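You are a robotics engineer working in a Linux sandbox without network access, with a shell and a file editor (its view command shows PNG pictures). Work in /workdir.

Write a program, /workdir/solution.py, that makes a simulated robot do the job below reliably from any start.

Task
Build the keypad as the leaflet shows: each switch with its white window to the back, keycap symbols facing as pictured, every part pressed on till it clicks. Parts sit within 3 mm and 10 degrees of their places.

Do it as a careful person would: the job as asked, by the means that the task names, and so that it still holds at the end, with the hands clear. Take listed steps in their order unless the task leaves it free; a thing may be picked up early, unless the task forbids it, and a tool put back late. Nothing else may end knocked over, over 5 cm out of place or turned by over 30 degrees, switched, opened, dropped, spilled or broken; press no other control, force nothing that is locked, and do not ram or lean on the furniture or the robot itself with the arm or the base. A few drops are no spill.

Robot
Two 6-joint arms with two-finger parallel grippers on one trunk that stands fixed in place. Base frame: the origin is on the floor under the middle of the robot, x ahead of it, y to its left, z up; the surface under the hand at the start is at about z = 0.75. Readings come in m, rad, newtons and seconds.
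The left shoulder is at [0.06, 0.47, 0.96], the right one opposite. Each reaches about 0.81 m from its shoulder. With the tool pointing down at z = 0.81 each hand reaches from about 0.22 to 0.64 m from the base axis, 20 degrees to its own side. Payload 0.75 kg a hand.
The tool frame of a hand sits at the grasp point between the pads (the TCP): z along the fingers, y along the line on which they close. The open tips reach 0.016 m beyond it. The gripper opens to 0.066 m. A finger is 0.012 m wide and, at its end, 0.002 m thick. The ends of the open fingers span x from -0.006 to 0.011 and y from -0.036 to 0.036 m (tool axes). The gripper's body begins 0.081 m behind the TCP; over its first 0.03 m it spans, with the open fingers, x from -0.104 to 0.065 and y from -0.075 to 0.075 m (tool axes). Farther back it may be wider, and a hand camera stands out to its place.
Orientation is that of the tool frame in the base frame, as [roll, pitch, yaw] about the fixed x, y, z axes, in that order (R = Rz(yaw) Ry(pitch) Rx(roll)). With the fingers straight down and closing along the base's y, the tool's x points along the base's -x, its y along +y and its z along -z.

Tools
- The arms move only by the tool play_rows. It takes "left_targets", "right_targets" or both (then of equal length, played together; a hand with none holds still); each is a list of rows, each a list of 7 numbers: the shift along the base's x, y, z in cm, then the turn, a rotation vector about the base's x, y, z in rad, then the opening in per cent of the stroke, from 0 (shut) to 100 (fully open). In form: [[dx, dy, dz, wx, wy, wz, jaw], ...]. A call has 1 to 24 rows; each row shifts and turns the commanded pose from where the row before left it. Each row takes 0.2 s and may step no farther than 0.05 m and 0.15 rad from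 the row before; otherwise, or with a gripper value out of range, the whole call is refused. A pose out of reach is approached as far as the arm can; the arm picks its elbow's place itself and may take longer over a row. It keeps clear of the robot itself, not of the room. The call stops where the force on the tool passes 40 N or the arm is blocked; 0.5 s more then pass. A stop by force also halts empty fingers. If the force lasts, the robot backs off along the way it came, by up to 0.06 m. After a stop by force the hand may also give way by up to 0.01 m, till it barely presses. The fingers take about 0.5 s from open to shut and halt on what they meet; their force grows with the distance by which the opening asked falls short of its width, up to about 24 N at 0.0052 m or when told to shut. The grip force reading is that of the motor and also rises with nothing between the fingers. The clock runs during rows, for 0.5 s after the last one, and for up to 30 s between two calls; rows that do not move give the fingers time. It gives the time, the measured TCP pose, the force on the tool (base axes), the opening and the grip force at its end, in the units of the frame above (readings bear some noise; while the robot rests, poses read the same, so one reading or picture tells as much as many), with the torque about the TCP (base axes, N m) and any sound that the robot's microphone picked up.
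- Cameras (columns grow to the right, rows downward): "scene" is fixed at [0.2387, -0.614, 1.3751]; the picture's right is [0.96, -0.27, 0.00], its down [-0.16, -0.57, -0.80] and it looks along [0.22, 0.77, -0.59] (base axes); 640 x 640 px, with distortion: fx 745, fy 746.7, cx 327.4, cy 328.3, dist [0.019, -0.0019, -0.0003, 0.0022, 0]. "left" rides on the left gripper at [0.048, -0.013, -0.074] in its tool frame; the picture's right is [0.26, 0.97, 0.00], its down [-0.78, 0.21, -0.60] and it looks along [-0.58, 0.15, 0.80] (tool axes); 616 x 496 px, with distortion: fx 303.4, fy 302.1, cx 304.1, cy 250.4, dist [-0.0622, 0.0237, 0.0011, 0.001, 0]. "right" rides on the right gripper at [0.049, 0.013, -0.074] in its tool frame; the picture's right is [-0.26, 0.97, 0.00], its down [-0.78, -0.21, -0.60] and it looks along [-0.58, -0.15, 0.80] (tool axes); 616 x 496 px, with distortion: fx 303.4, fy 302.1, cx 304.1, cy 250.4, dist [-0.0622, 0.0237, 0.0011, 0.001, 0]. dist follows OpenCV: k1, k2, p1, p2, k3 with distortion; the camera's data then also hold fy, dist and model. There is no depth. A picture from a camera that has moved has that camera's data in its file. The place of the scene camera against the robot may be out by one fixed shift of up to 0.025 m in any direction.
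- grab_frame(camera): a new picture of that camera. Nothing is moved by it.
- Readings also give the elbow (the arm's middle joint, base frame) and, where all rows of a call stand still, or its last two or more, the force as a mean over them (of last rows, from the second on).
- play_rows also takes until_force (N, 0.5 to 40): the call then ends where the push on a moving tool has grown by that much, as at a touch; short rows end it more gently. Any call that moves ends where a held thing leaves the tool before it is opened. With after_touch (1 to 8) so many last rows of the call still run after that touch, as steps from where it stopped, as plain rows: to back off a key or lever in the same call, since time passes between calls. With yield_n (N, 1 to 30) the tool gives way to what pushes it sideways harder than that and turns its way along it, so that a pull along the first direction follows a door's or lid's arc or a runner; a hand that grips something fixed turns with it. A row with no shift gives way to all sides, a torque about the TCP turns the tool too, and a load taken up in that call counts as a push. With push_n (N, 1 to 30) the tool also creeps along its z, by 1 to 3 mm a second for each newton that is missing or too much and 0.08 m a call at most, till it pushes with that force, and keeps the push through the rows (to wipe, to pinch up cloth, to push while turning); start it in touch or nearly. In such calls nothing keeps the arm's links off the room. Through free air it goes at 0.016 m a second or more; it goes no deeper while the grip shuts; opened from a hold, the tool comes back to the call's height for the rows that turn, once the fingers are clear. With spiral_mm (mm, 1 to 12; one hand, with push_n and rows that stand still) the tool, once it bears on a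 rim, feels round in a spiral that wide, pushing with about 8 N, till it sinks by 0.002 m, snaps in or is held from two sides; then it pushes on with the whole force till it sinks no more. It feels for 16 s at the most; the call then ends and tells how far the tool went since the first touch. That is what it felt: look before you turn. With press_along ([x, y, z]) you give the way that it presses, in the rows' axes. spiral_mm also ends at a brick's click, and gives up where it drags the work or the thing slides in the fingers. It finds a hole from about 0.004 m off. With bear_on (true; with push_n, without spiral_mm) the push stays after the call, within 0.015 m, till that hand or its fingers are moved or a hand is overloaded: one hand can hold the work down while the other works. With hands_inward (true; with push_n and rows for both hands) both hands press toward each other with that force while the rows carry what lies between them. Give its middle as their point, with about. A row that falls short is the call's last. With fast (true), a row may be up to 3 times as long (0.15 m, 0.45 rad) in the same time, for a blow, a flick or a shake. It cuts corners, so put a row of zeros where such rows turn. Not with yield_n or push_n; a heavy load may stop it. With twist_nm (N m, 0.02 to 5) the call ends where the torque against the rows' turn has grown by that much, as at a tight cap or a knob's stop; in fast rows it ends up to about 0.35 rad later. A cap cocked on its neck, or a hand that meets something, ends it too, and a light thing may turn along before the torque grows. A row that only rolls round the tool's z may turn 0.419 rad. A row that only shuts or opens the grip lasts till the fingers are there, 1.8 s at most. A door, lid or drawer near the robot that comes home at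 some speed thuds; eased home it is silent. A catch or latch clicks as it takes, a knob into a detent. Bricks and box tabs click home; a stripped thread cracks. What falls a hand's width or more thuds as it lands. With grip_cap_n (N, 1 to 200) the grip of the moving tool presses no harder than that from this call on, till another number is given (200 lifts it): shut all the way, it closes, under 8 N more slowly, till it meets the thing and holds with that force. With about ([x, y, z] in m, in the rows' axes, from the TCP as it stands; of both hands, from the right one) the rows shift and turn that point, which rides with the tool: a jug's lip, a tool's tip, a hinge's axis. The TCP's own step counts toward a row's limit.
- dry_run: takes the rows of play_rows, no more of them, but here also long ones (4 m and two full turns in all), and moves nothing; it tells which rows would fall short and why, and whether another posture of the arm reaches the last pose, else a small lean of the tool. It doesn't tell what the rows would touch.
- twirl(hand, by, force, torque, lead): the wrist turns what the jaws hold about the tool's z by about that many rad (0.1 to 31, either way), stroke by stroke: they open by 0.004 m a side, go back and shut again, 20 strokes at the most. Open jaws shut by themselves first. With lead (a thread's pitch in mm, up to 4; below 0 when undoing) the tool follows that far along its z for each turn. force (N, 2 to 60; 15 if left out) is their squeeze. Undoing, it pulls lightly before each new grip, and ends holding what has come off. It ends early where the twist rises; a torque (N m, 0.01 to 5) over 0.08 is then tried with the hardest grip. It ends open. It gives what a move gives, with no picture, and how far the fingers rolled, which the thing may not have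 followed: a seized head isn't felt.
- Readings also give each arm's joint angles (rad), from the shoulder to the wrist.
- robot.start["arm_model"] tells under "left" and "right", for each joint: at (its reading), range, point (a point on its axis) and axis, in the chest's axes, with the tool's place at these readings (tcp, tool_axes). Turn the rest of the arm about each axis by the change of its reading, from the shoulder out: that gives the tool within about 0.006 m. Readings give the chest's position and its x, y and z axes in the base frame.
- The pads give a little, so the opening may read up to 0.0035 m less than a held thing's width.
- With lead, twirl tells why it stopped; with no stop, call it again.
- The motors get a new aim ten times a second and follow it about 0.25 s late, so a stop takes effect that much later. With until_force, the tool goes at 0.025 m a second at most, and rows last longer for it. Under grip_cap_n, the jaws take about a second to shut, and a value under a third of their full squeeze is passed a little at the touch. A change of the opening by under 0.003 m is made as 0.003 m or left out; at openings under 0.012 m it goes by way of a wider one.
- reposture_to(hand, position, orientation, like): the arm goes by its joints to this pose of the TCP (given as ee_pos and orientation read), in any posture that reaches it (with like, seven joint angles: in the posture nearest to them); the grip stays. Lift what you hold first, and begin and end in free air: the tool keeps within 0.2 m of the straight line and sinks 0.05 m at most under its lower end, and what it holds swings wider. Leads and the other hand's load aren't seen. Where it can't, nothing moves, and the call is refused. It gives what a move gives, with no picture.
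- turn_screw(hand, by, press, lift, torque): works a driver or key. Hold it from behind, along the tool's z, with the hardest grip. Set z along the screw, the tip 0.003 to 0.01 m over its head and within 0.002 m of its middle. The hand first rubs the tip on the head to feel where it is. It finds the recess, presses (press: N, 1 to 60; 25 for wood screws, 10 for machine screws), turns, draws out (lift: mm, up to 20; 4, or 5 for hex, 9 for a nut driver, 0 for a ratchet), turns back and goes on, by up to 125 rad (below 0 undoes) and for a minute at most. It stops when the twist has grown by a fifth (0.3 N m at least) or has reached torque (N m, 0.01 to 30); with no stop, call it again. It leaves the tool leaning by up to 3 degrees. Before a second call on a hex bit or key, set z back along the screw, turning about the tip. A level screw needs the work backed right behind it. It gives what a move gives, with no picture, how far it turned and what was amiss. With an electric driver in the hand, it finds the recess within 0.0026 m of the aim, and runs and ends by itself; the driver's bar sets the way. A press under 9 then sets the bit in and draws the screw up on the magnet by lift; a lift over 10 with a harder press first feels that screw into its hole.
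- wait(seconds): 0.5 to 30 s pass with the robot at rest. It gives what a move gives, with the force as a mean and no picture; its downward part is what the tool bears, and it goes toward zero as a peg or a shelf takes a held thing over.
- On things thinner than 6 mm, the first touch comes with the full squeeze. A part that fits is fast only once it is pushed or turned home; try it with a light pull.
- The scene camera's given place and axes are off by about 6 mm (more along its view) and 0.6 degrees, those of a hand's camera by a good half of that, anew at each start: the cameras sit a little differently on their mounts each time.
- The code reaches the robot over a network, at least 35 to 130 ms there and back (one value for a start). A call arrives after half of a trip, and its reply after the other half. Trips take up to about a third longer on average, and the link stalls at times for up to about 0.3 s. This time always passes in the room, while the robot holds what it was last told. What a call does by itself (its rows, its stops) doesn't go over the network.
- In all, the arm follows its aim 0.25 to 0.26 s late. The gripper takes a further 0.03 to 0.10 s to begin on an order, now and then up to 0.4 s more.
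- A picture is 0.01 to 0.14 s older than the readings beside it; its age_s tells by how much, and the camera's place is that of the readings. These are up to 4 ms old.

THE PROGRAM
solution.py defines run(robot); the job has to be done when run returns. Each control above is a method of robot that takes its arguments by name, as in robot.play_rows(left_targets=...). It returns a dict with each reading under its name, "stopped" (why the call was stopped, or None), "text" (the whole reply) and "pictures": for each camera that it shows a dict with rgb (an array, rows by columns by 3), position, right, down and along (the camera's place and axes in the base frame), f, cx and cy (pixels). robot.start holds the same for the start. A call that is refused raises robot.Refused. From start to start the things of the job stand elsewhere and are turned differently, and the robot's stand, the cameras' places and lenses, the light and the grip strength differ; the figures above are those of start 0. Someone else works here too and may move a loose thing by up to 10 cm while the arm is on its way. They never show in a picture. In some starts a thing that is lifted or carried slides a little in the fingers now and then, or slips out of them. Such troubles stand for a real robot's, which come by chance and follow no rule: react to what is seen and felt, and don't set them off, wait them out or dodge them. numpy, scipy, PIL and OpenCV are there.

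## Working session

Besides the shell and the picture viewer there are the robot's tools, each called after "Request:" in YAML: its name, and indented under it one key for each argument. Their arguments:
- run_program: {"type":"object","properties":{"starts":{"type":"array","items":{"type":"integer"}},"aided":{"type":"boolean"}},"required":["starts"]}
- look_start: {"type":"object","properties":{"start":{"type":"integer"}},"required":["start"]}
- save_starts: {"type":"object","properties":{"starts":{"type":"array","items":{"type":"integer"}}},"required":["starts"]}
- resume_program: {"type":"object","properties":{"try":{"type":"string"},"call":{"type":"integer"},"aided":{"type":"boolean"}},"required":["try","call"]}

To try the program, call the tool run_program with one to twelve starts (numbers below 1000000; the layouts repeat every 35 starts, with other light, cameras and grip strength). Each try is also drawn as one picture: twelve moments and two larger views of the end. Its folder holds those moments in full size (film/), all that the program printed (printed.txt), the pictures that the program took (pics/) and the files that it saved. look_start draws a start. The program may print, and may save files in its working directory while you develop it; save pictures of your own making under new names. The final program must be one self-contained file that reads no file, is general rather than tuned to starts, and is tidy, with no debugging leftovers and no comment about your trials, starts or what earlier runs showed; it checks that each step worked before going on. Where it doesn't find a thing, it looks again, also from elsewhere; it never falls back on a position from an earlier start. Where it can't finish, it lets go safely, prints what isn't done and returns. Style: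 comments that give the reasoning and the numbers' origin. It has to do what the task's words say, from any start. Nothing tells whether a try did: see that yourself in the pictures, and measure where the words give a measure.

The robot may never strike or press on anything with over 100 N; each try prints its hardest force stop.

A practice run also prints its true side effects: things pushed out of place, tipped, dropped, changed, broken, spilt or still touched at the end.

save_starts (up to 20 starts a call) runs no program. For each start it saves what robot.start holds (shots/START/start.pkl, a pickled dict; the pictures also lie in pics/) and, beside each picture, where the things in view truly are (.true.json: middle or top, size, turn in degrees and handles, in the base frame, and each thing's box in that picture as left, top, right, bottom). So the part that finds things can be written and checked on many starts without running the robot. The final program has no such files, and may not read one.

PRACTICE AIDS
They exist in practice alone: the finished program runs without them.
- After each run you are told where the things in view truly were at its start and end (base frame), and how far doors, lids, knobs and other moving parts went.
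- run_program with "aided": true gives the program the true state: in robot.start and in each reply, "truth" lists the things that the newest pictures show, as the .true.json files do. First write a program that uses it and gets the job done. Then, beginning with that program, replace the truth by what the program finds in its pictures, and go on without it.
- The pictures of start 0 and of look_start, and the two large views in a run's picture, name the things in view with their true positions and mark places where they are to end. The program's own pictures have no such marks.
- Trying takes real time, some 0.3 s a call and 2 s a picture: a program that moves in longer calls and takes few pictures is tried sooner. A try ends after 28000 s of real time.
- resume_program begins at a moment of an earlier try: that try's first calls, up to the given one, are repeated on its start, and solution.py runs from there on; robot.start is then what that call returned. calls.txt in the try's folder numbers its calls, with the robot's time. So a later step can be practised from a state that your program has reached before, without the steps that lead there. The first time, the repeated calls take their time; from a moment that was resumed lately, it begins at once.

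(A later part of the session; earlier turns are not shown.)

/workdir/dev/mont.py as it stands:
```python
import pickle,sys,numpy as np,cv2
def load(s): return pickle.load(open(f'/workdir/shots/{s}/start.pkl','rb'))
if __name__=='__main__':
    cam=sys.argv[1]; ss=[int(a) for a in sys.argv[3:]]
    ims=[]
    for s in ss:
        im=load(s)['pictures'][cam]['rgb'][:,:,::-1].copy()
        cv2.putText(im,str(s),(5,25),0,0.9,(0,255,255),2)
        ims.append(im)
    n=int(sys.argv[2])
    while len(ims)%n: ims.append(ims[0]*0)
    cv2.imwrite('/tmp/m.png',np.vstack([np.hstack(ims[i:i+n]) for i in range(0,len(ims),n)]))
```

View /tmp/m.png

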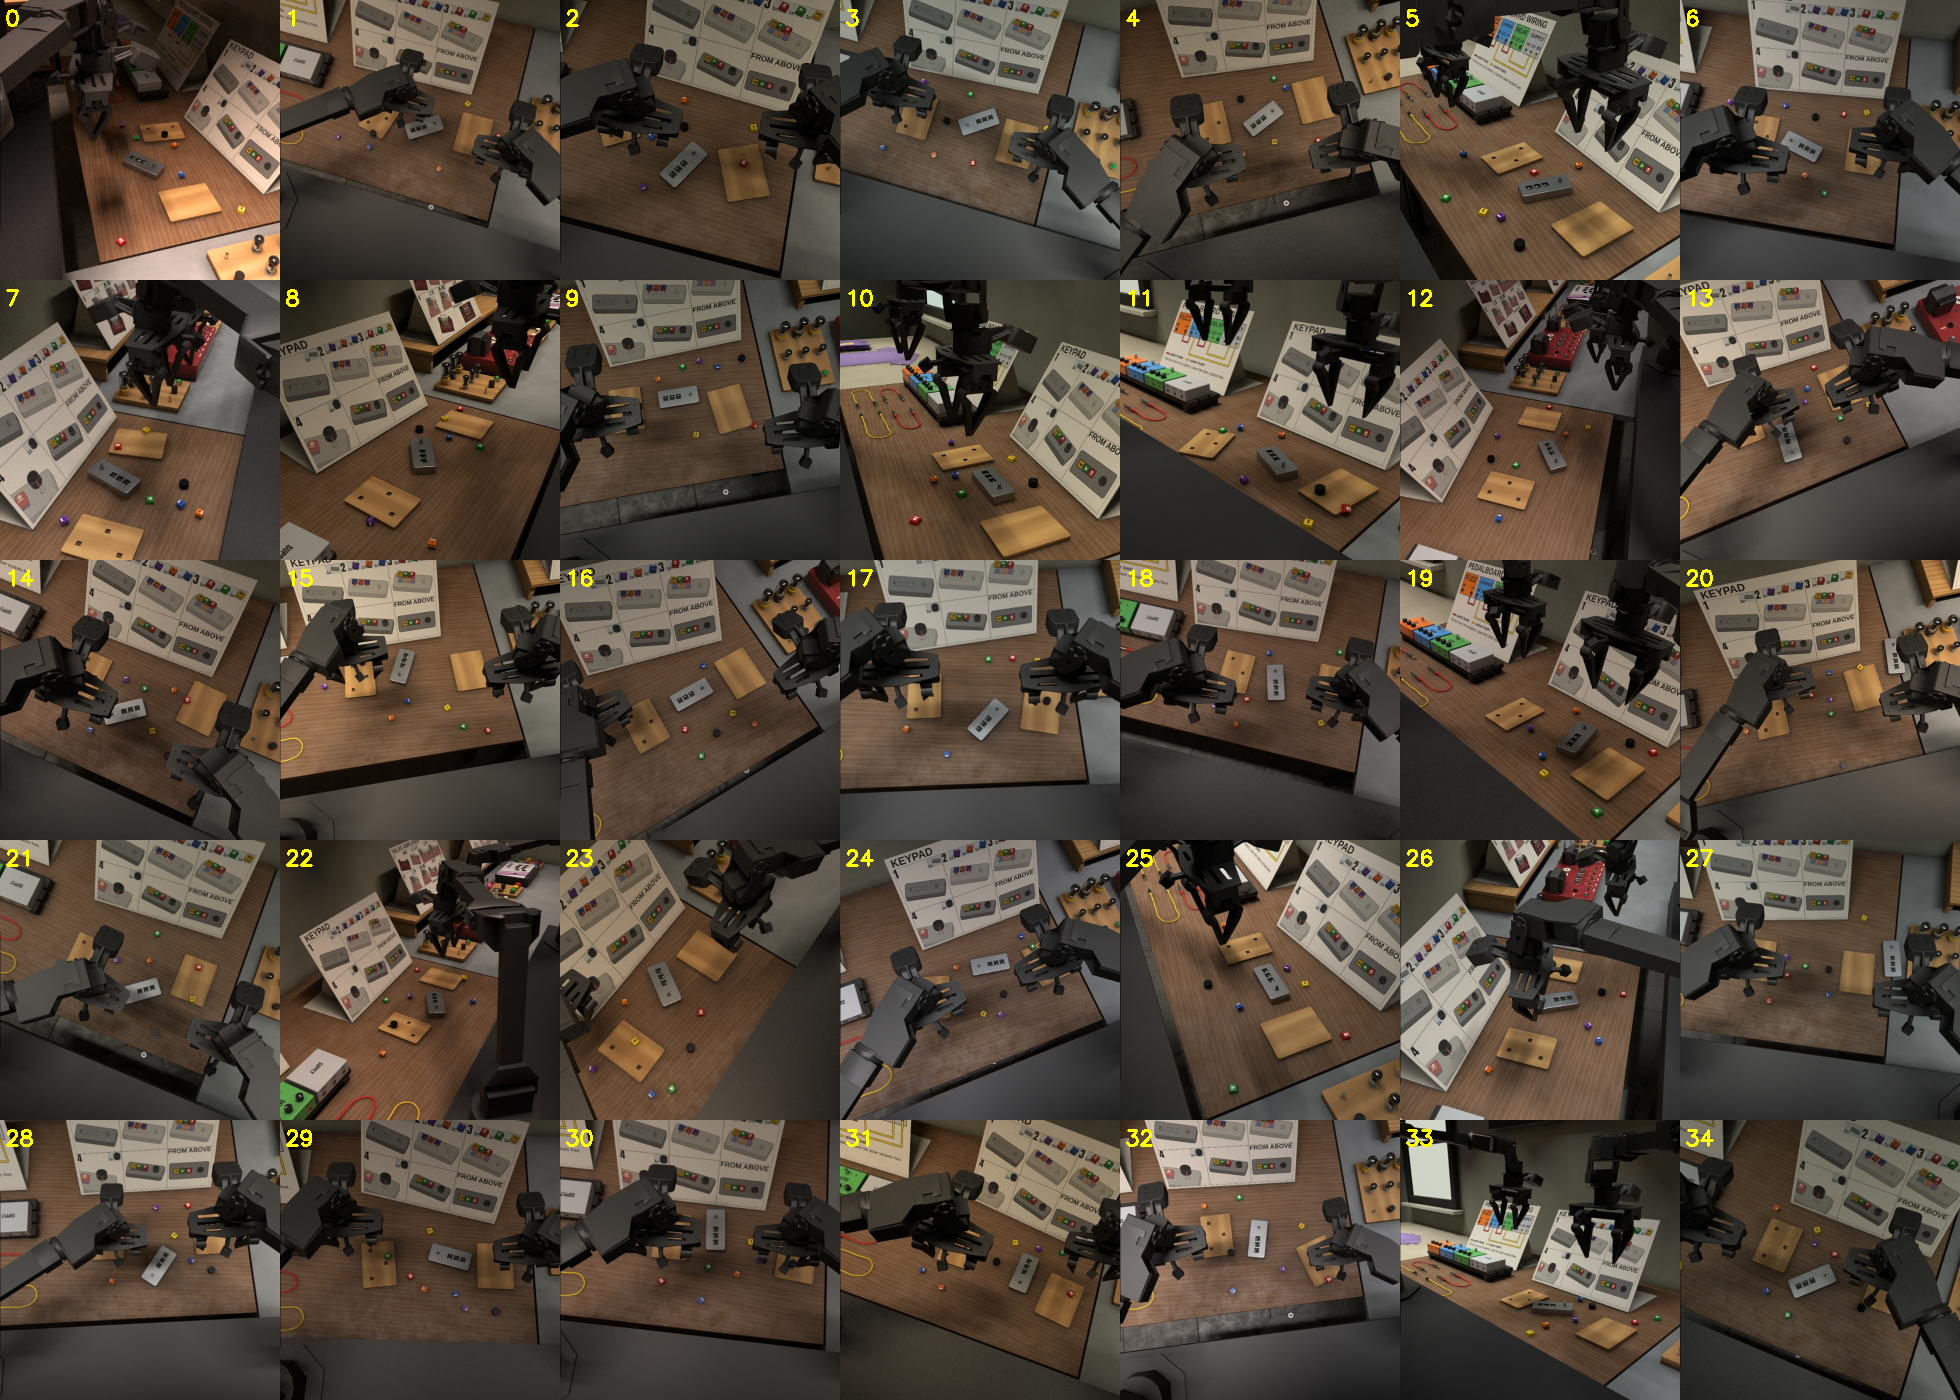

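```bash
cd /workdir; cat > solution.py <<'E'
import numpy as np, os, pickle, time
from scipy.spatial.transform import Rotation as Rot
def run(robot):
    print(os.getcwd(), os.listdir('.'), os.path.exists('/workdir/dev'))
    s=robot.start
    print(s['truth'] if 'truth' in s else None)
    log=[]
    cmd=np.array(s['left_ee_pos']); cR=Rot.from_euler('xyz',s['left_orientation'])
    R0=Rot.from_euler('xyz',[np.pi,0,np.pi])
    def go(p,R,jaw=100,**k):
        nonlocal cmd,cR
        d=np.array(p)-cmd; w=(R*cR.inv()).as_rotvec()
        n=int(max(1,np.ceil(np.linalg.norm(d)/0.03),np.ceil(np.linalg.norm(w)/0.12)))
        t=time.time()
        r=robot.play_rows(left_targets=[list(d*100/n)+list(w/n)+[jaw]]*n,**k)
        cmd=np.array(p,float);cR=R
        m=Rot.from_euler('xyz',r['left_orientation'])
        print('go',np.round(p,4),'err mm',np.round((np.array(r['left_ee_pos'])-cmd)*1000,1),'deg',np.round(np.degrees((m*cR.inv()).as_rotvec()),2),r['left_force'],r['stopped'],'t',r['t'],list(r['pictures']),round(time.time()-t,2))
        return r
    def pic():
        t=time.time()
        r=robot.grab_frame(camera='left'); log.append(r); print('pic',round(time.time()-t,2)); return r
    r=go([0.42,0.08,0.90],R0); print(r['text']); print(list(r))
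    r=pic(); print(r['text']); print(list(r))
    go([0.40,0.116,0.80],R0,50); pic()
    go([0.40,0.116,0.785],R0,50); pic()
    go([0.388,0.042,0.80],R0,50); pic()
    go([0.388,0.042,0.78],R0,50); pic()
    go([0.388,0.042,0.83],R0,50)
    go([0.45,0.06,0.83],R0,50); pic()
    go([0.45,0.06,0.80],R0,0); pic()
    go([0.45,0.06,0.83],R0,0)
    p=np.array([0.40,0.16,0.83]); go(p,R0,0)
    for ax in range(3):
        for sg in (1,1,1,1,1,1,-1,-1,-1,-1,-1,-1):
            p[ax]+=sg*0.001; go(p,R0,0)
    pickle.dump(log,open('log.pkl','wb'))
E
```

```text
(no output)
```

Request:
run_program:
  starts: [10]
  aided: true

```text
start 10: the program ran to its end; ended at 40 s after 53 calls; force stops 0; side effects: none; picture: runs/004_start10/film.png
truly, at the start (base frame, m): keypad case middle [0.459, 0.04, 0.767], turned -90.0 degrees; blue key switch middle [0.4, 0.116, 0.759], turned -114.0 degrees; orange key switch middle [0.348, 0.117, 0.759], turned -79.0 degrees; purple key switch middle [0.452, 0.292, 0.759], turned -18.0 degrees; yellow keycap middle [0.562, 0.143, 0.755], turned -61.0 degrees; green keycap middle [0.388, 0.042, 0.755], turned 15.0 degrees; red keycap middle [0.273, -0.01, 0.755], turned 132.0 degrees; volume knob middle [0.549, 0.015, 0.758], turned 11.0 degrees; keycap rack middle [0.449, -0.12, 0.755], turned -90.0 degrees; switch rack middle [0.449, 0.2, 0.755], turned -90.0 degrees; preamp valve middle [0.527, -0.303, 0.789], turned -90.0 degrees; power valve middle [0.599, -0.303, 0.8], turned -90.0 degrees; pilot lamp lens middle [0.457, -0.407, 0.778], turned -90.0 degrees; valve rack middle [0.527, -0.355, 0.76], turned -90.0 degrees; rectifier valve middle [0.599, -0.355, 0.804], turned -90.0 degrees; preamp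 valve middle [0.527, -0.407, 0.789], turned -90.0 degrees
truly, at the end (base frame, m): keypad case middle [0.459, 0.04, 0.767], turned -90.0 degrees; blue key switch middle [0.4, 0.116, 0.759], turned -114.0 degrees; orange key switch middle [0.348, 0.117, 0.759], turned -79.0 degrees; purple key switch middle [0.452, 0.292, 0.759], turned -18.0 degrees; yellow keycap middle [0.562, 0.143, 0.755], turned -61.0 degrees; green keycap middle [0.388, 0.042, 0.755], turned 15.0 degrees; red keycap middle [0.273, -0.01, 0.755], turned 132.0 degrees; volume knob middle [0.549, 0.015, 0.758], turned 11.0 degrees; switch rack middle [0.449, 0.2, 0.755], turned -90.0 degrees; keycap rack middle [0.449, -0.12, 0.755], turned -90.0 degrees; leaflet middle [0.705, 0.055, 0.883], turned -94.0 degrees; preamp valve middle [0.527, -0.303, 0.789], turned -90.0 degrees; red patch lead middle [0.385, 0.497, 0.754]; yellow power lead middle [0.283, 0.497, 0.752]; power valve middle [0.599, -0.303, 0.8], turned -90.0 degrees; pilot lamp lens middle [0.457, -0.407, 0.778], turned -90.0 degrees
9 0.57 0.03] [9.7, -6.5, -3.8] None t 22.5 [] 1.72
go [0.4   0.162 0.83 ] err mm [-3.7  3.  -7.1] deg [0.49 0.57 0.03] [7.8, -6.3, -3.8] None t 23.3 [] 0.74
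go [0.4   0.163 0.83 ] err mm [-4.6  2.5 -7.5] deg [ 0.49  0.69 -0.03] [7.7, -7.3, -4.3] None t 24.0 [] 0.7
go [0.4   0.164 0.83 ] err mm [-4.8  1.7 -7.5] deg [ 0.49  0.69 -0.03] [7.2, -7.3, -3.5] None t 24.8 [] 0.71
go [0.4   0.165 0.83 ] err mm [-5.4  1.5 -7.6] deg [ 0.49  0.69 -0.03] [7.1, -7.6, -4.2] None t 25.6 [] 0.7
go [0.4   0.166 0.83 ] err mm [-5.4  1.1 -7.7] deg [ 0.49  0.69 -0.03] [8.5, -8.3, -3.5] None t 26.4 [] 0.7
go [0.4   0.165 0.83 ] err mm [-5.3  2.1 -7.6] deg [ 0.49  0.69 -0.03] [2.7, -2.6, -3.2] None t 27.1 [] 0.71
go [0.4   0.164 0.83 ] err mm [-5.4  3.2 -7.5] deg [ 0.49  0.69 -0.03] [0.5, -0.7, -3.5] None t 27.9 [] 1.63
go [0.4   0.163 0.83 ] err mm [-5.4  4.2 -7.4] deg [ 0.49  0.69 -0.03] [0.3, -0.6, -2.9] None t 28.7 [] 0.71
go [0.4   0.162 0.83 ] err mm [-5.   5.2 -7. ] deg [ 0.49  0.69 -0.03] [-2.1, 2.2, -2.1] None t 29.5 [] 0.72
go [0.4   0.161 0.83 ] err mm [-4.8  5.9 -6.2] deg [0.49 0.69 0.09] [-1.5, 3.1, -2.6] None t 30.2 [] 0.73
go [0.4  0.16 0.83] err mm [-4.7  6.8 -6.1] deg [0.49 0.69 0.09] [-1.1, 2.2, -3.3] None t 31.0 [] 0.74
go [0.4   0.16  0.831] err mm [-4.7  6.6 -6.9] deg [0.49 0.69 0.09] [-1.7, 2.8, -1.9] None t 31.8 [] 0.7
go [0.4   0.16  0.832] err mm [-5.3  7.  -7.7] deg [0.61 0.8  0.09] [0.0, 2.5, -3.2] None t 32.6 [] 0.72
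go [0.4   0.16  0.833] err mm [-5.   6.5 -8.6] deg [0.61 0.8  0.09] [-0.9, 1.0, -3.8] None t 33.4 [] 1.69
go [0.4   0.16  0.834] err mm [-5.1  6.5 -8.7] deg [0.72 0.92 0.09] [-0.1, 1.2, -3.3] None t 34.1 [] 0.75
go [0.4   0.16  0.835] err mm [-5.4  6.7 -9.2] deg [0.78 0.98 0.14] [0.4, 1.5, -4.2] None t 34.9 [] 0.73
go [0.4   0.16  0.836] err mm [ -5.4   6.8 -10.1] deg [0.78 0.98 0.14] [2.0, -1.0, -4.7] None t 35.7 [] 0.75
go [0.4   0.16  0.835] err mm [-5.3  6.7 -8.9] deg [0.78 0.98 0.14] [1.2, -0.3, -4.7] None t 36.5 [] 0.74
go [0.4   0.16  0.834] err mm [-5.2  6.5 -7.7] deg [0.72 0.86 0.09] [1.8, 0.5, -3.5] None t 37.2 [] 0.72
go [0.4   0.16  0.833] err mm [-4.7  5.7 -6.5] deg [0.49 0.69 0.09] [-0.6, 0.7, -2.6] None t 38.0 [] 0.71
go [0.4   0.16  0.832] err mm [-4.6  5.6 -5.4] deg [0.49 0.69 0.09] [0.1, 1.0, -2.3] None t 38.8 [] 1.6
go [0.4   0.16  0.831] err mm [-3.8  4.9 -4.5] deg [0.38 0.52 0.09] [-0.5, 0.7, -2.1] None t 39.6 [] 0.68
go [0.4  0.16 0.83] err mm [-3.3  4.5 -3.4] deg [0.21 0.4  0.09] [0.9, 0.1, -1.7] None t 40.3 [] 0.68
```

```bash
cd /workdir/runs/004_start10; ls . pics; head -c 7000 printed.txt | cut -c1-700; head -5 calls.txt
```

```text
.:
calls.txt
film
film.png
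log.pkl
pics
printed.txt
solution.py

pics:
000_left.json
000_left.png
000_right.json
000_right.png
000_scene.json
000_scene.png
002_left.json
002_left.png
004_left.json
004_left.png
006_left.json
006_left.png
009_left.json
009_left.png
011_left.json
011_left.png
014_left.json
014_left.png
016_left.json
016_left.png
/workdir/runs/004_start10 ['.link', 'solution.py', 'printed.txt', 'pics'] True
[{'name': 'keypad case', 'centre': [0.459, 0.04, 0.767], 'size': [0.12, 0.054, 0.035], 'yaw': -90.0, 'tilt': 0, 'foot_top_z': [0.75, 0.785]}, {'name': 'blue key switch', 'centre': [0.4, 0.116, 0.759], 'size': [0.016, 0.016, 0.018], 'yaw': -114.0, 'tilt': 0, 'foot_top_z': [0.75, 0.768]}, {'name': 'orange key switch', 'centre': [0.348, 0.117, 0.759], 'size': [0.016, 0.016, 0.018], 'yaw': -79.0, 'tilt': 0, 'foot_top_z': [0.75, 0.768]}, {'name': 'purple key switch', 'centre': [0.452, 0.292, 0.759], 'size': [0.016, 0.016, 0.018], 'yaw': -18.0, 'tilt': 0, 'foot_top_z': [0.75, 0.768]}, {'name': 'yellow keycap', 'centre': [0.562, 0.143, 0.755], 'size': [0.018, 0.018, 0.01], 'yaw': -61.0, 'tilt': 0, 
go [0.42 0.08 0.9 ] err mm [-5.1  1.7 -3.4] deg [ 0.38  0.23 -0.09] [-9.3, 9.7, -0.2] None t 2.1 [] 1.81
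t: 2.1
left_ee_pos: [0.4149, 0.0817, 0.8966]
left_orientation: [3.135, -0.004, 3.14]
left_force: [-9.3, 9.7, -0.2]
left_torque: [0.06, 0.09, 0.11]
left_grip_width: 0.066
left_gripper_force: 0.1
left_joint angles: [0.831, 0.675, 0.0, 1.098, -0.002, 1.377, 0.829]
left_elbow: [0.218, 0.297, 1.1569]
right_ee_pos: [0.3355, -0.1086, 0.991]
right_orientation: [-3.124, -0.01, -3.138]
right_force: [2.0, 1.8, -0.1]
right_torque: [-0.03, 0.12, 0.01]
right_grip_width: 0.066
right_gripper_force: 0.1
right_joint angles: [0.92, 0.354, 0.0, 1.316, -0.002, 1.491, 0.916]
right_elbow: [0.1568, -0.343, 1.2209]
left joints allow a turn about the tool's z of: [3.84, -2.094]
chest position: [0.0, -0.0001, 0.9599]
chest axes: [[1.0, 0.0, 0.0], [0.0, 1.0, 0.0], [0.0, 0.0, 1.0]]
['stopped', 'text', 't', 'left_ee_pos', 'left_orientation', 'left_force', 'left_torque', 'left_grip_width', 'left_gripper_force', 'left_joint angles', 'left_elbow', 'right_ee_pos', 'right_orientation', 'right_force', 'right_torque', 'right_grip_width', 'right_gripper_force', 'right_joint angles', 'right_elbow', "left joints allow a turn about the tool's z of", 'chest position', 'chest axes', 'truth', 'pictures']
pic 1.44
taken
['stopped', 'text', 'taken', 'truth', 'pictures']
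go [0.4   0.116 0.8  ] err mm [-3.6 -0.4 -1.5] deg [ 0.09  0.11 -0.09] [3.6, -4.4, -0.1] None t 3.6 [] 1.35
pic 1.45
go [0.4   0.116 0.785] err mm [-3.3 -0.8  3.9] deg [-0.44 -0.29 -0.09] [0.2, -0.4, 3.9] None t 4.5 [] 0.77
pic 1.36
go [0.388 0.042 0.8  ] err mm [-3.8  4.9 -2.4] deg [ 0.09  0.11 -0.32] [-7.2, 9.4, 1.9] None t 5.7 [] 1.04
pic 2.06
go [0.388 0.042 0.78 ] err mm [-1.8  2.4  2.1] deg [-0.32 -0.29 -0.21] [1.3, -1.6, 3.3] None t 6.6 [] 0.77
pic 1.48
go [0.388 0.042 0.83 ] err mm [ -5.5   7.3 -17.5] deg [ 1.41  0.97 -0.22] [0.7, -0.3, -4.1] None t 7.6 [] 0.92
go [0.45 0.06 0.83] err mm [-6.1  3.3 -2.7] deg [0.21 0.11 0.09] [-9.4, 10.3, 0.4] None t 8.8 [] 1.07
pic 1.71
go [0.45 0.06 0.8 ] err mm [-4.   1.2  0.8] deg [-0.21 -0.29  0.09] [-1.5, 1.3, 1.8] None t 10.2 [] 1.21
pic 1.46
go [0.45 0.06 0.83] err mm [ -8.4   5.7 -19.7] deg [1.41 1.2  0.13] [1.8, -1.0, -4.8] None t 11.0 [] 0.85
go [0.4  0.16 0.83] err mm [-5.1  0.4 -8.6] deg [0.49 0.57 0.09] [6.8, -6.9, -3.8] None t 12.4 [] 2.27
go [0.401 0.16  0.83 ] err mm [-6.8  0.9 -8.3] deg [0.49 0.57 0.03] [4.3, -4.3, -4.1] None t 13.2 [] 0.71
go [0.402 0.16  0.83 ] err mm [-7.7  1.3 -8.2] deg [0.49 0.57 0.03] [0.0, -1.9, -3.0] None t 13.9 [] 0.71
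go [0.403 0.16  0.83 ] err mm [-8.2  2.2 -8.1] deg [0.61 0.69 0.03] [-2.1, 1.8, -3.3] None t 14.7 [] 0.73
go [0.404 0.16  0.83 ] err mm [-7.9  2.5 -7.1] deg [0.49 0.57 0.03] [-3.3, 2.3, -3.0] None t 15.5 [] 0.71
go [0.405 0.16  0.83 ] err mm [-7.   2.4 -5.5] deg [0.43 0.57 0.03] [-3.6, 1.9, -2.3] None t 16.3 [] 0.72
go [0.406 0.16  0.83 ] err mm [-7.2  2.4 -4.9] deg [0.32 0.46 0.02] [-3.9, 1.2, -1.4] None t 17.1 [] 1.65
go [0.405 0.16  0.83 ] err mm [-5.9  2.5 -4.7] deg [0.32 0.46 0.02] [-3.4, 2.4, -1.8] None t 17.8 [] 0.71
go [0.404 0.16  0.83 ] err mm [-4.7  2.3 -4.7] deg [0.32 0.4  0.02] [2.1, -3.1, -1.1] None t 18.6 [] 0.76
go [0.403 0.16  0.83 ] err mm [-3.5  2.2 -4.5] deg [ 0.21  0.29 -0.02] [5.7, -4.1, -1.4] None t 19.4 [] 0.7
go [0.402 0.16  0.83 ] err mm [-2.7  2.4 -4.9] deg [ 0.21  0.29 -0.02] [6.1, -5.5, -2.3] None t 20.2 [] 0.73
go [0.401 0.16  0.83 ] err mm [-2.7  3.2 -6.1] deg [0.38 0.52 0.03] [7.7, -5.7, -3.1] None t 20.9 [] 0.79
go [0.4  0.16 0.83] err mm [-2.2  3.6 -6.6] deg [0.38 0.52 0.03] [6.8, -6.4, -3.0] None t 21.7 [] 0.72
go [0.4   0.161 0.83 ] err mm [-3.2  3.1 -6.7] deg [0.49 0.57 0.03] [9.7, -6.5, -3.8] None t 22.5 [] 1.72
go [0.4   0.162 0.83 ] err mm [-3.7  3.  -7.1] deg [0.49 0.57 0.03] [7.8, -6.3, -3.8] None t 23.3 [] 0.74
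go [0.4   0.163 0.83 ] err mm [-4.6  2.5 -7.5] deg [ 0.49  0.69 -0.03] [7.7, -7.3, -4.3] None t 24.0 [] 0.7
go [0.4   0.164 0.83 ] err mm [-4.8  1.7 -7.5] deg [ 0.49  0.69 -0.03] [7.2, -7.3, -3.5] None t 24.8 [] 0.71
go [0.4   0.165 0.83 ] err mm [-5.4  1.5 -7.6] deg [ 0.49  0.69 -0.03] [7.1, -7.6, -4.2] None t 25.6 [] 0.7
go [0.4   0.166 0.83 ] err mm [-5.4  1.1 -7.7] deg [ 0.49  0.69 -0.03] [8.5, -8.3, -3.5] None t 26.4 [] 0.7
go [0.4   0.165 0.83 ] err mm [-5.3  2.1 -7.6] deg [ 0.49  0.69 -0.03] [2.7, -2.6, -3.2] None t 27.1 [] 0.71
go [0.4   0.164 0.83 ] err mm [-5.4  3.2 -7.5] deg [ 0.49  0.69 -0.03] [0.5, -0.7, -3.5] None t 27.9 [] 1.63
go [0.4   0.163 0.83 ] err mm [-5.4  4.2 -7.4] deg [ 0.49  0.69 -0.03] [0.3, -0.6, -2.9] None t 28.7 [] 0.71
go [0.4 
1 2.1 s play_rows
2 2.1 s grab_frame
3 3.6 s play_rows
4 3.7 s grab_frame
5 4.5 s play_rows
```

```bash
cd /workdir; cat > dev/tile.py <<'E'
import sys,cv2,numpy as np
def tile(ims,n):
    h=max(i.shape[0] for i in ims); w=max(i.shape[1] for i in ims)
    ims=[cv2.copyMakeBorder(i,0,h-i.shape[0],0,w-i.shape[1],0) for i in ims]
    while len(ims)%n: ims.append(ims[0]*0)
    return np.vstack([np.hstack(ims[i:i+n]) for i in range(0,len(ims),n)])
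if __name__=='__main__':
    n=int(sys.argv[1]); sc=float(sys.argv[2]); ims=[]
    for f in sys.argv[3:]:
        im=cv2.imread(f); im=cv2.resize(im,None,fx=sc,fy=sc,interpolation=cv2.INTER_AREA if sc<1 else cv2.INTER_CUBIC)
        cv2.putText(im,f.split('/')[-1][:-4],(3,14),0,0.5,(0,255,255),1); ims.append(im)
    cv2.imwrite('/tmp/m.png',tile(ims,n))
E
cd runs/004_start10/pics; python3 /workdir/dev/tile.py 3 1 002_left.png 004_left.png 006_left.png 011_left.png 014_left.png 016_left.png
```

```text
(no output)
```

View /tmp/m.png

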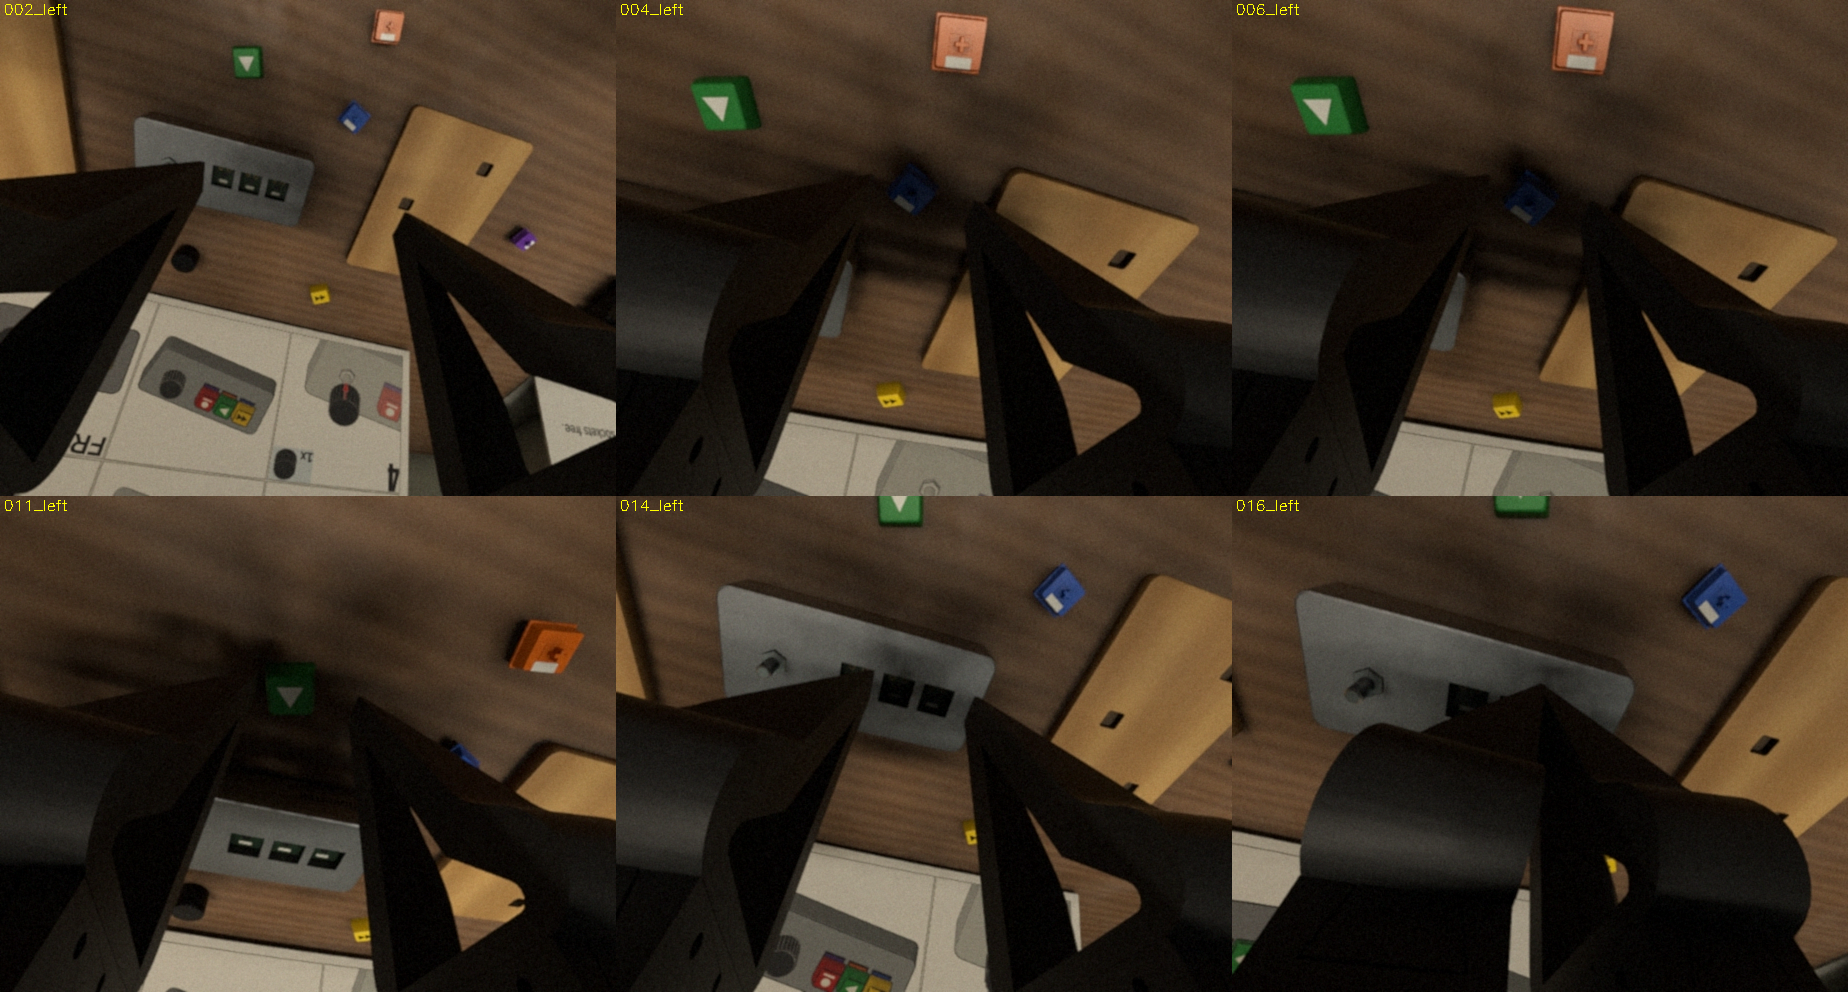

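```bash
cd /workdir; cat > dev/kin.py <<'E'
import numpy as np
from scipy.spatial.transform import Rotation as Rot
def rx(a): c,s=np.cos(a),np.sin(a); return np.array([[1,0,0],[0,c,-s],[0,s,c]])
def ry(a): c,s=np.cos(a),np.sin(a); return np.array([[c,0,s],[0,1,0],[-s,0,c]])
def rz(a): c,s=np.cos(a),np.sin(a); return np.array([[c,-s,0],[s,c,0],[0,0,1]])
def rv(w): return Rot.from_rotvec(w).as_matrix()
def logr(R): return Rot.from_matrix(R).as_rotvec()
class Kin:
    def __init__(s,model):
        keep=[i for i,a in enumerate(model['axis']) if np.linalg.norm(a)>.5]
        s.keep=keep
        s.at=np.array(model['at'])[keep]; s.range=np.array(model['range'])[keep]
        s.point=np.array(model['point'])[keep]+[0,0,0.96]
        s.axis=np.array(model['axis'])[keep]; s.axis/=np.linalg.norm(s.axis,axis=1)[:,None]
        s.tcp=np.array(model['tcp'])+[0,0,.96]
        s.R0=Rot.from_matrix(np.array(model['tool_axes']).T).as_matrix()
    def fk(s,q,full=False):
        R=np.eye(3);t=np.zeros(3);P=[];A=[]
        for i in range(6):
            P.append(R@s.point[i]+t);A.append(R@s.axis[i])
            r=rv(s.axis[i]*(q[i]-s.at[i])); t=t+R@(s.point[i]-r@s.point[i]); R=R@r
        p=R@s.tcp+t
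        if full:
            P=np.array(P);A=np.array(A)
            return p,R@s.R0,np.vstack([np.cross(A,p-P).T,A.T]),P,A
        return p,R@s.R0
    def ik(s,p,R,q):
        q=np.array(q,float)
        for _ in range(30):
            a,B,J,_,_=s.fk(q,True)
            e=np.r_[p-a,logr(R@B.T)]
            if np.abs(e).max()<1e-7: break
            d=np.linalg.solve(J.T@J+1e-7*np.eye(6),J.T@e)
            q+=d*min(1,0.3/np.abs(d).max())
        return q
E
python3 - <<'E'
import sys;sys.path.insert(0,'/workdir/dev')
from mont import *; from kin import *
np.set_printoptions(precision=4,suppress=True,linewidth=150)
for st in [0,1,2,10]:
  s=load(st)
  for h in ['left','right']:
    k=Kin(s['arm_model'][h])
    p,R,J,P,A=k.fk(np.zeros(6),True)
    print(st,h,'tcp',p, 'P',P[[1,2,4]].ravel()); 
    if st==0: print(A);print(R)
  for c in ['left','right']:
    pic=s['pictures'][c]; R=Rot.from_euler('xyz',s[c+'_orientation']).as_matrix()
    print(c,R.T@(np.array(pic['position'])-s[c+'_ee_pos']),(R.T@np.array([pic['right'],pic['down'],pic['along']]).T).T.ravel(),pic['f'],pic['fy'],pic['cx'],pic['cy'],pic['dist'],pic['rgb'].shape)
E
```

```text
0 left tcp [0.1194 0.47   1.7596] P [0.06   0.47   0.96   0.1196 0.47   1.26   0.1195 0.47   1.5599]
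[[ 0.      0.     -1.    ]
 [-0.      1.      0.    ]
 [-0.      1.     -0.    ]
 [-0.0001  0.     -1.    ]
 [ 0.0001  1.      0.    ]
 [-0.      0.     -1.    ]]
[[ 1.      0.0009 -0.0008]
 [-0.0009  1.     -0.0001]
 [ 0.0008  0.0001  1.    ]]
0 right tcp [ 0.1194 -0.47    1.7597] P [ 0.06   -0.47    0.96    0.1196 -0.47    1.26    0.1196 -0.47    1.56  ]
[[ 0.      0.      1.    ]
 [ 0.0001  1.      0.    ]
 [ 0.0001  1.     -0.    ]
 [ 0.0001  0.0001  1.    ]
 [ 0.0001  1.     -0.0001]
 [ 0.0001  0.0001  1.    ]]
[[ 1.     -0.0008 -0.0007]
 [ 0.0008  1.      0.0001]
 [ 0.0007 -0.0001  1.    ]]
left [ 0.0479 -0.0134 -0.0736] [ 0.2569  0.9663 -0.0008 -0.7751  0.2056 -0.5976 -0.5774  0.1543  0.8017] 303.4 302.1 304.1 250.4 [-0.0622  0.0237  0.0011  0.001   0.    ] (496, 616, 3)
right [ 0.0489  0.0129 -0.0743] [-0.2545  0.9671 -0.0007 -0.776  -0.2046 -0.5968 -0.5773 -0.1513  0.8025] 303.4 302.1 304.1 250.4 [-0.0622  0.0237  0.0011  0.001   0.    ] (496, 616, 3)
1 left tcp [0.1194 0.47   1.7598] P [0.06   0.47   0.96   0.1195 0.47   1.26   0.1195 0.47   1.5601]
1 right tcp [ 0.1196 -0.47    1.7597] P [ 0.06   -0.47    0.96    0.1196 -0.47    1.26    0.1196 -0.4699  1.56  ]
left [ 0.0486 -0.0135 -0.074 ] [ 0.2557  0.9667  0.0009 -0.775   0.2056 -0.5976 -0.5779  0.1521  0.8018] 303.4 302.1 304.1 250.4 [-0.0622  0.0237  0.0011  0.001   0.    ] (496, 616, 3)
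right [ 0.0483  0.0131 -0.0744] [-0.2566  0.9666  0.0008 -0.7758 -0.2054 -0.5967 -0.5765 -0.1537  0.8025] 303.4 302.1 304.1 250.4 [-0.0622  0.0237  0.0011  0.001   0.    ] (496, 616, 3)
2 left tcp [0.1195 0.4699 1.7597] P [0.06   0.47   0.96   0.1196 0.47   1.26   0.1196 0.47   1.5599]
2 right tcp [ 0.1194 -0.4701  1.7597] P [ 0.06   -0.47    0.96    0.1196 -0.47    1.26    0.1195 -0.47    1.5599]
left [ 0.048 -0.013 -0.074] [ 0.2575  0.9663 -0.0005 -0.7755  0.2063 -0.5967 -0.5765  0.154   0.8025] 303.4 302.1 304.1 250.4 [-0.0622  0.0237  0.0011  0.001   0.    ] (496, 616, 3)
right [ 0.0487  0.0128 -0.0742] [-0.254   0.9672 -0.0019 -0.7759 -0.2049 -0.5966 -0.5775 -0.1502  0.8025] 303.4 302.1 304.1 250.4 [-0.0622  0.0237  0.0011  0.001   0.    ] (496, 616, 3)
10 left tcp [0.1195 0.47   1.7598] P [0.06   0.47   0.96   0.1195 0.4701 1.26   0.1196 0.47   1.5601]
10 right tcp [ 0.1194 -0.47    1.7598] P [ 0.06   -0.47    0.96    0.1196 -0.47    1.26    0.1195 -0.47    1.56  ]
left [ 0.0492 -0.0124 -0.0734] [ 0.2566  0.9665  0.0009 -0.7756  0.2063 -0.5967 -0.577   0.1524  0.8025] 303.4 302.1 304.1 250.4 [-0.0622  0.0237  0.0011  0.001   0.    ] (496, 616, 3)
right [ 0.0485  0.013  -0.0742] [-0.2557  0.9667  0.0005 -0.7758 -0.2048 -0.5967 -0.5768 -0.1529  0.8024] 303.4 302.1 304.1 250.4 [-0.0622  0.0237  0.0011  0.001   0.    ] (496, 616, 3)
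```

```bash
cd /workdir; cat > dev/kin.py <<'E'
import numpy as np
from scipy.spatial.transform import Rotation as Rot
def rx(a): c,s=np.cos(a),np.sin(a); return np.array([[1,0,0],[0,c,-s],[0,s,c]])
def ry(a): c,s=np.cos(a),np.sin(a); return np.array([[c,0,s],[0,1,0],[-s,0,c]])
def rz(a): c,s=np.cos(a),np.sin(a); return np.array([[c,-s,0],[s,c,0],[0,0,1]])
def rv(w): return Rot.from_rotvec(w).as_matrix()
def logr(R): return Rot.from_matrix(R).as_rotvec()
def eul(e): return Rot.from_euler('xyz',e).as_matrix()
KEEP=[0,1,3,4,5,6]
class Kin:
    def __init__(s,hand):
        s.sg=1 if hand=='left' else -1
        s.sh=np.array([.06,.47*s.sg,.96])
    def fk(s,q,full=False):
        g=-s.sg
        R1=rz(g*q[0]); R2=R1@ry(q[1]); e=s.sh+R2@[.05955,0,.3]
        R3=R2@ry(q[2]); w=e+R3[:,2]*.3
        R4=R3@rz(g*q[3]); R5=R4@ry(q[4]); R6=R5@rz(g*q[5]); p=w+R6[:,2]*.1998
        if full:
            P=np.array([s.sh,s.sh,e,w,w,w]); A=np.array([g*R1[:,2],R1[:,1],R2[:,1],g*R3[:,2],R4[:,1],g*R5[:,2]])
            return p,R6,np.vstack([np.cross(A,p-P).T,A.T]),P,A
        return p,R6
    def ik(s,p,R,q):
        q=np.array(q,float)
        for _ in range(40):
            a,B,J,_,_=s.fk(q,True)
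            e=np.r_[p-a,logr(R@B.T)]
            if np.abs(e).max()<1e-7: break
            d=np.linalg.solve(J.T@J+1e-7*np.eye(6),J.T@e)
            q+=d*min(1,0.3/np.abs(d).max())
        return q
    def meas(s,r,h):
        return s.ik(np.array(r[h+'_ee_pos']),eul(r[h+'_orientation']),np.array(r[h+'_joint angles'])[KEEP])
DOWN=eul([np.pi,0,np.pi])
E
cat > solution.py <<'E'
import sys; sys.path.insert(0,'/workdir/dev')
import numpy as np, pickle, time
from kin import *
def run(robot):
    s=robot.start; rng=np.random.default_rng(int(abs(s['left_ee_pos'][0])*1e4))
    H=['left','right']; K={h:Kin(h) for h in H}
    P={h:np.array(s[h+'_ee_pos']) for h in H}; R={h:eul(s[h+'_orientation']) for h in H}
    Q={h:K[h].meas(s,h) for h in H}
    log=[]
    def go(T,hold=0):
        n=1
        for h in H:
            n=max(n,np.linalg.norm(T[h][0]-P[h])/.03,np.linalg.norm(logr(T[h][1]@R[h].T))/.12)
        n=int(np.ceil(n)); a={}
        for h in H:
            a[h+'_targets']=[list((T[h][0]-P[h])*100/n)+list(logr(T[h][1]@R[h].T)/n)+[100]]*n+[[0]*6+[100]]*hold
            P[h],R[h]=T[h]; Q[h]=K[h].ik(P[h],R[h],Q[h])
        r=robot.play_rows(**a); r.pop('truth',None)
        log.append(({h:Q[h].copy() for h in H},r,n,hold))
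    t=time.time()
    for i in range(9):
        T={}
        for h in H:
            sg=K[h].sg
            while 1:
                p=np.array([rng.uniform(.28,.5),sg*rng.uniform(.14,.3),rng.uniform(.86,.92)])
                if np.linalg.norm(p[:2]-K[h].sh[:2])<.57 and (sg>0 or p[0]<.42): break
            T[h]=(p,rz(rng.uniform(-1,1))@DOWN)
        go(T)
        go(T,2)
        for j in range(10):
            T={}
            for h in H:
                T[h]=K[h].fk(Q[h]+rng.normal(size=6)*[.008,.015,.015,.02,.02,.02])
            go(T)
        go(T,2)
    print(time.time()-t)
    pickle.dump((s['left_joint angles'],s['right_joint angles'],log),open('log.pkl','wb'))
E
```

```text
(no output)
```

Request:
run_program:
  starts: [10,16,25,45]
  aided: true

```text
start 10: the program ran to its end; ended at 113 s after 117 calls; force stops 0; side effects: none; picture: runs/005_start10/film.png
truly, at the start (base frame, m): keypad case middle [0.459, 0.04, 0.767], turned -90.0 degrees; blue key switch middle [0.4, 0.116, 0.759], turned -114.0 degrees; orange key switch middle [0.348, 0.117, 0.759], turned -79.0 degrees; purple key switch middle [0.452, 0.292, 0.759], turned -18.0 degrees; yellow keycap middle [0.562, 0.143, 0.755], turned -61.0 degrees; green keycap middle [0.388, 0.042, 0.755], turned 15.0 degrees; red keycap middle [0.273, -0.01, 0.755], turned 132.0 degrees; volume knob middle [0.549, 0.015, 0.758], turned 11.0 degrees; keycap rack middle [0.449, -0.12, 0.755], turned -90.0 degrees; switch rack middle [0.449, 0.2, 0.755], turned -90.0 degrees; preamp valve middle [0.527, -0.303, 0.789], turned -90.0 degrees; power valve middle [0.599, -0.303, 0.8], turned -90.0 degrees; pilot lamp lens middle [0.457, -0.407, 0.778], turned -90.0 degrees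; valve rack middle [0.527, -0.355, 0.76], turned -90.0 degrees; rectifier valve middle [0.599, -0.355, 0.804], turned -90.0 degrees; preamp valve middle [0.527, -0.407, 0.789], turned -90.0 degrees
truly, at the end (base frame, m): keypad case middle [0.459, 0.04, 0.767], turned -90.0 degrees; blue key switch middle [0.4, 0.116, 0.759], turned -114.0 degrees; orange key switch middle [0.348, 0.117, 0.759], turned -79.0 degrees; purple key switch middle [0.452, 0.292, 0.759], turned -18.0 degrees; yellow keycap middle [0.562, 0.143, 0.755], turned -61.0 degrees; green keycap middle [0.388, 0.042, 0.755], turned 15.0 degrees; red keycap middle [0.273, -0.01, 0.755], turned 132.0 degrees; switch rack middle [0.449, 0.2, 0.755], turned -90.0 degrees; fuse middle [0.457, -0.303, 0.77], turned -90.0 degrees; fuse cap middle [0.457, -0.355, 0.78], turned -90.0 degrees; preamp valve middle [0.527, -0.303, 0.789], turned -90.0 degrees; keycap rack middle [0.449, -0.12, 0.755], turned -90.0 degrees; pilot lamp lens middle [0.457, -0.407, 0.778], turned -90.0 degrees; preamp valve middle [0.527, -0.355, 0.789], turned -90.0 degrees; valve rack middle [0.527, -0.355, 0.76], turned -90.0 degrees; red patch lead middle [0.385, 0.497, 0.754]
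122.1317298412323

start 16: the program ran to its end; ended at 124 s after 117 calls; force stops 0; side effects: none; picture: runs/005_start16/film.png
truly, at the start (base frame, m): keypad case middle [0.459, 0.14, 0.767], turned -90.0 degrees; blue key switch middle [0.524, 0.063, 0.759], turned 76.0 degrees; orange key switch middle [0.295, 0.028, 0.759], turned 25.0 degrees; purple key switch middle [0.542, 0.363, 0.759], turned -170.0 degrees; yellow keycap middle [0.353, 0.064, 0.755], turned -125.0 degrees; green keycap middle [0.293, 0.204, 0.755], turned -118.0 degrees; red keycap middle [0.381, 0.206, 0.755], turned 52.0 degrees; volume knob middle [0.327, 0.134, 0.758], turned 12.0 degrees; switch rack middle [0.449, 0.3, 0.755], turned -90.0 degrees; keycap rack middle [0.449, -0.02, 0.755], turned -90.0 degrees; red patch lead middle [0.385, 0.597, 0.754]; fuse middle [0.457, -0.203, 0.77], turned -90.0 degrees; yellow power lead middle [0.283, 0.597, 0.752]; fuse cap middle [0.457, -0.255, 0.78], turned -90.0 degrees; preamp valve middle [0.527, -0.203, 0.789], turned -90.0 degrees; preamp valve middle [0.527, -0.255, 0.789], turned -90.0 degrees
truly, at the end (base frame, m): keypad case middle [0.459, 0.14, 0.767], turned -90.0 degrees; blue key switch middle [0.524, 0.063, 0.759], turned 76.0 degrees; orange key switch middle [0.295, 0.028, 0.759], turned 25.0 degrees; purple key switch middle [0.542, 0.363, 0.759], turned -170.0 degrees; yellow keycap middle [0.353, 0.064, 0.755], turned -125.0 degrees; green keycap middle [0.293, 0.204, 0.755], turned -118.0 degrees; red keycap middle [0.381, 0.206, 0.755], turned 52.0 degrees; volume knob middle [0.327, 0.134, 0.758], turned 12.0 degrees; switch rack middle [0.449, 0.3, 0.755], turned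 -90.0 degrees; fuse cap middle [0.457, -0.255, 0.78], turned -90.0 degrees; pilot lamp lens middle [0.457, -0.307, 0.778], turned -90.0 degrees; fuse middle [0.457, -0.203, 0.77], turned -90.0 degrees; preamp valve middle [0.527, -0.255, 0.789], turned -90.0 degrees; preamp valve middle [0.527, -0.307, 0.789], turned -90.0 degrees; preamp valve middle [0.527, -0.203, 0.789], turned -90.0 degrees; valve rack middle [0.527, -0.255, 0.76], turned -90.0 degrees
130.17455863952637

start 25: the program ran to its end; ended at 117 s after 117 calls; force stops 0; side effects: none; picture: runs/005_start25/film.png
truly, at the start (base frame, m): keypad case middle [0.459, -0.06, 0.767], turned -90.0 degrees; blue key switch middle [0.356, -0.101, 0.759], turned 9.0 degrees; orange key switch middle [0.428, 0.224, 0.759], turned -112.0 degrees; purple key switch middle [0.523, -0.024, 0.759], turned 132.0 degrees; yellow keycap middle [0.541, -0.095, 0.755], turned 78.0 degrees; green keycap middle [0.269, -0.294, 0.755], turned -17.0 degrees; red keycap middle [0.551, -0.274, 0.755], turned 83.0 degrees; volume knob middle [0.308, 0.003, 0.758], turned -175.0 degrees; switch rack middle [0.449, 0.1, 0.755], turned -90.0 degrees; keycap rack middle [0.449, -0.22, 0.755], turned -90.0 degrees; red patch lead middle [0.385, 0.397, 0.754]; yellow power lead middle [0.283, 0.397, 0.752]; fuse middle [0.457, -0.403, 0.77], turned -90.0 degrees; preamp valve middle [0.527, -0.403, 0.789], turned -90.0 degrees; fuse cap middle [0.457, -0.455, 0.78], turned -90.0 degrees; leaflet middle [0.718, -0.022, 0.883], turned -78.0 degrees
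truly, at the end (base frame, m): keypad case middle [0.459, -0.06, 0.767], turned -90.0 degrees; blue key switch middle [0.356, -0.101, 0.759], turned 9.0 degrees; orange key switch middle [0.428, 0.224, 0.759], turned -112.0 degrees; purple key switch middle [0.523, -0.024, 0.759], turned 132.0 degrees; yellow keycap middle [0.541, -0.095, 0.755], turned 78.0 degrees; green keycap middle [0.269, -0.294, 0.755], turned -17.0 degrees; red keycap middle [0.551, -0.274, 0.755], turned 83.0 degrees; volume knob middle [0.308, 0.003, 0.758], turned -175.0 degrees; keycap rack middle [0.449, -0.22, 0.755], turned -90.0 degrees; switch rack middle [0.449, 0.1, 0.755], turned -90.0 degrees; fuse middle [0.457, -0.403, 0.77], turned -90.0 degrees; preamp valve middle [0.527, -0.403, 0.789], turned -90.0 degrees; fuse cap middle [0.457, -0.455, 0.78], turned -90.0 degrees; power valve middle [0.599, -0.403, 0.8], turned -90.0 degrees; preamp valve middle [0.527, -0.455, 0.789], turned -90.0 degrees; red patch lead middle [0.385, 0.397, 0.754]
126.38602113723755

start 45: the program ran to its end; ended at 112 s after 117 calls; force stops 0; side effects: none; picture: runs/005_start45/film.png
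truly, at the start (base frame, m): keypad case middle [0.459, 0.04, 0.767], turned -90.0 degrees; blue key switch middle [0.4, 0.116, 0.759], turned -114.0 degrees; orange key switch middle [0.348, 0.117, 0.759], turned -79.0 degrees; purple key switch middle [0.452, 0.292, 0.759], turned -18.0 degrees; yellow keycap middle [0.562, 0.143, 0.755], turned -61.0 degrees; green keycap middle [0.388, 0.042, 0.755], turned 15.0 degrees; red keycap middle [0.273, -0.01, 0.755], turned 132.0 degrees; volume knob middle [0.549, 0.015, 0.758], turned 11.0 degrees; switch rack middle [0.449, 0.2, 0.755], turned -90.0 degrees; keycap rack middle [0.449, -0.12, 0.755], turned -90.0 degrees; red patch lead middle [0.385, 0.497, 0.754]; yellow power lead middle [0.283, 0.497, 0.752]; fuse middle [0.457, -0.303, 0.77], turned -90.0 degrees; preamp valve middle [0.527, -0.303, 0.789], turned -90.0 degrees; jack plug middle [0.355, 0.589, 0.757], turned 0.0 degrees; jack plug middle [0.415, 0.589, 0.757], turned 0.0 degrees
truly, at the end (base frame, m): keypad case middle [0.459, 0.04, 0.767], turned -90.0 degrees; blue key switch middle [0.4, 0.116, 0.759], turned -114.0 degrees; orange key switch middle [0.348, 0.117, 0.759], turned -79.0 degrees; purple key switch middle [0.452, 0.292, 0.759], turned -18.0 degrees; yellow keycap middle [0.562, 0.143, 0.755], turned -61.0 degrees; green keycap middle [0.388, 0.042, 0.755], turned 15.0 degrees; red keycap middle [0.273, -0.01, 0.755], turned 132.0 degrees; volume knob middle [0.549, 0.015, 0.758], turned 11.0 degrees; switch rack middle [0.449, 0.2, 0.755], turned -90.0 degrees; keycap rack middle [0.449, -0.12, 0.755], turned -90.0 degrees; fuse middle [0.457, -0.303, 0.77], turned -90.0 degrees; fuse cap middle [0.457, -0.355, 0.78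], turned -90.0 degrees; pilot lamp lens middle [0.457, -0.407, 0.778], turned -90.0 degrees; leaflet middle [0.705, 0.055, 0.883], turned -94.0 degrees; preamp valve middle [0.527, -0.355, 0.789], turned -90.0 degrees; valve rack middle [0.527, -0.355, 0.76], turned -90.0 degrees
126.48928928375244
```

```bash
ls /workdir/runs
```

```text
003_start21
004_start10
005_start10
005_start16
005_start25
005_start45
```

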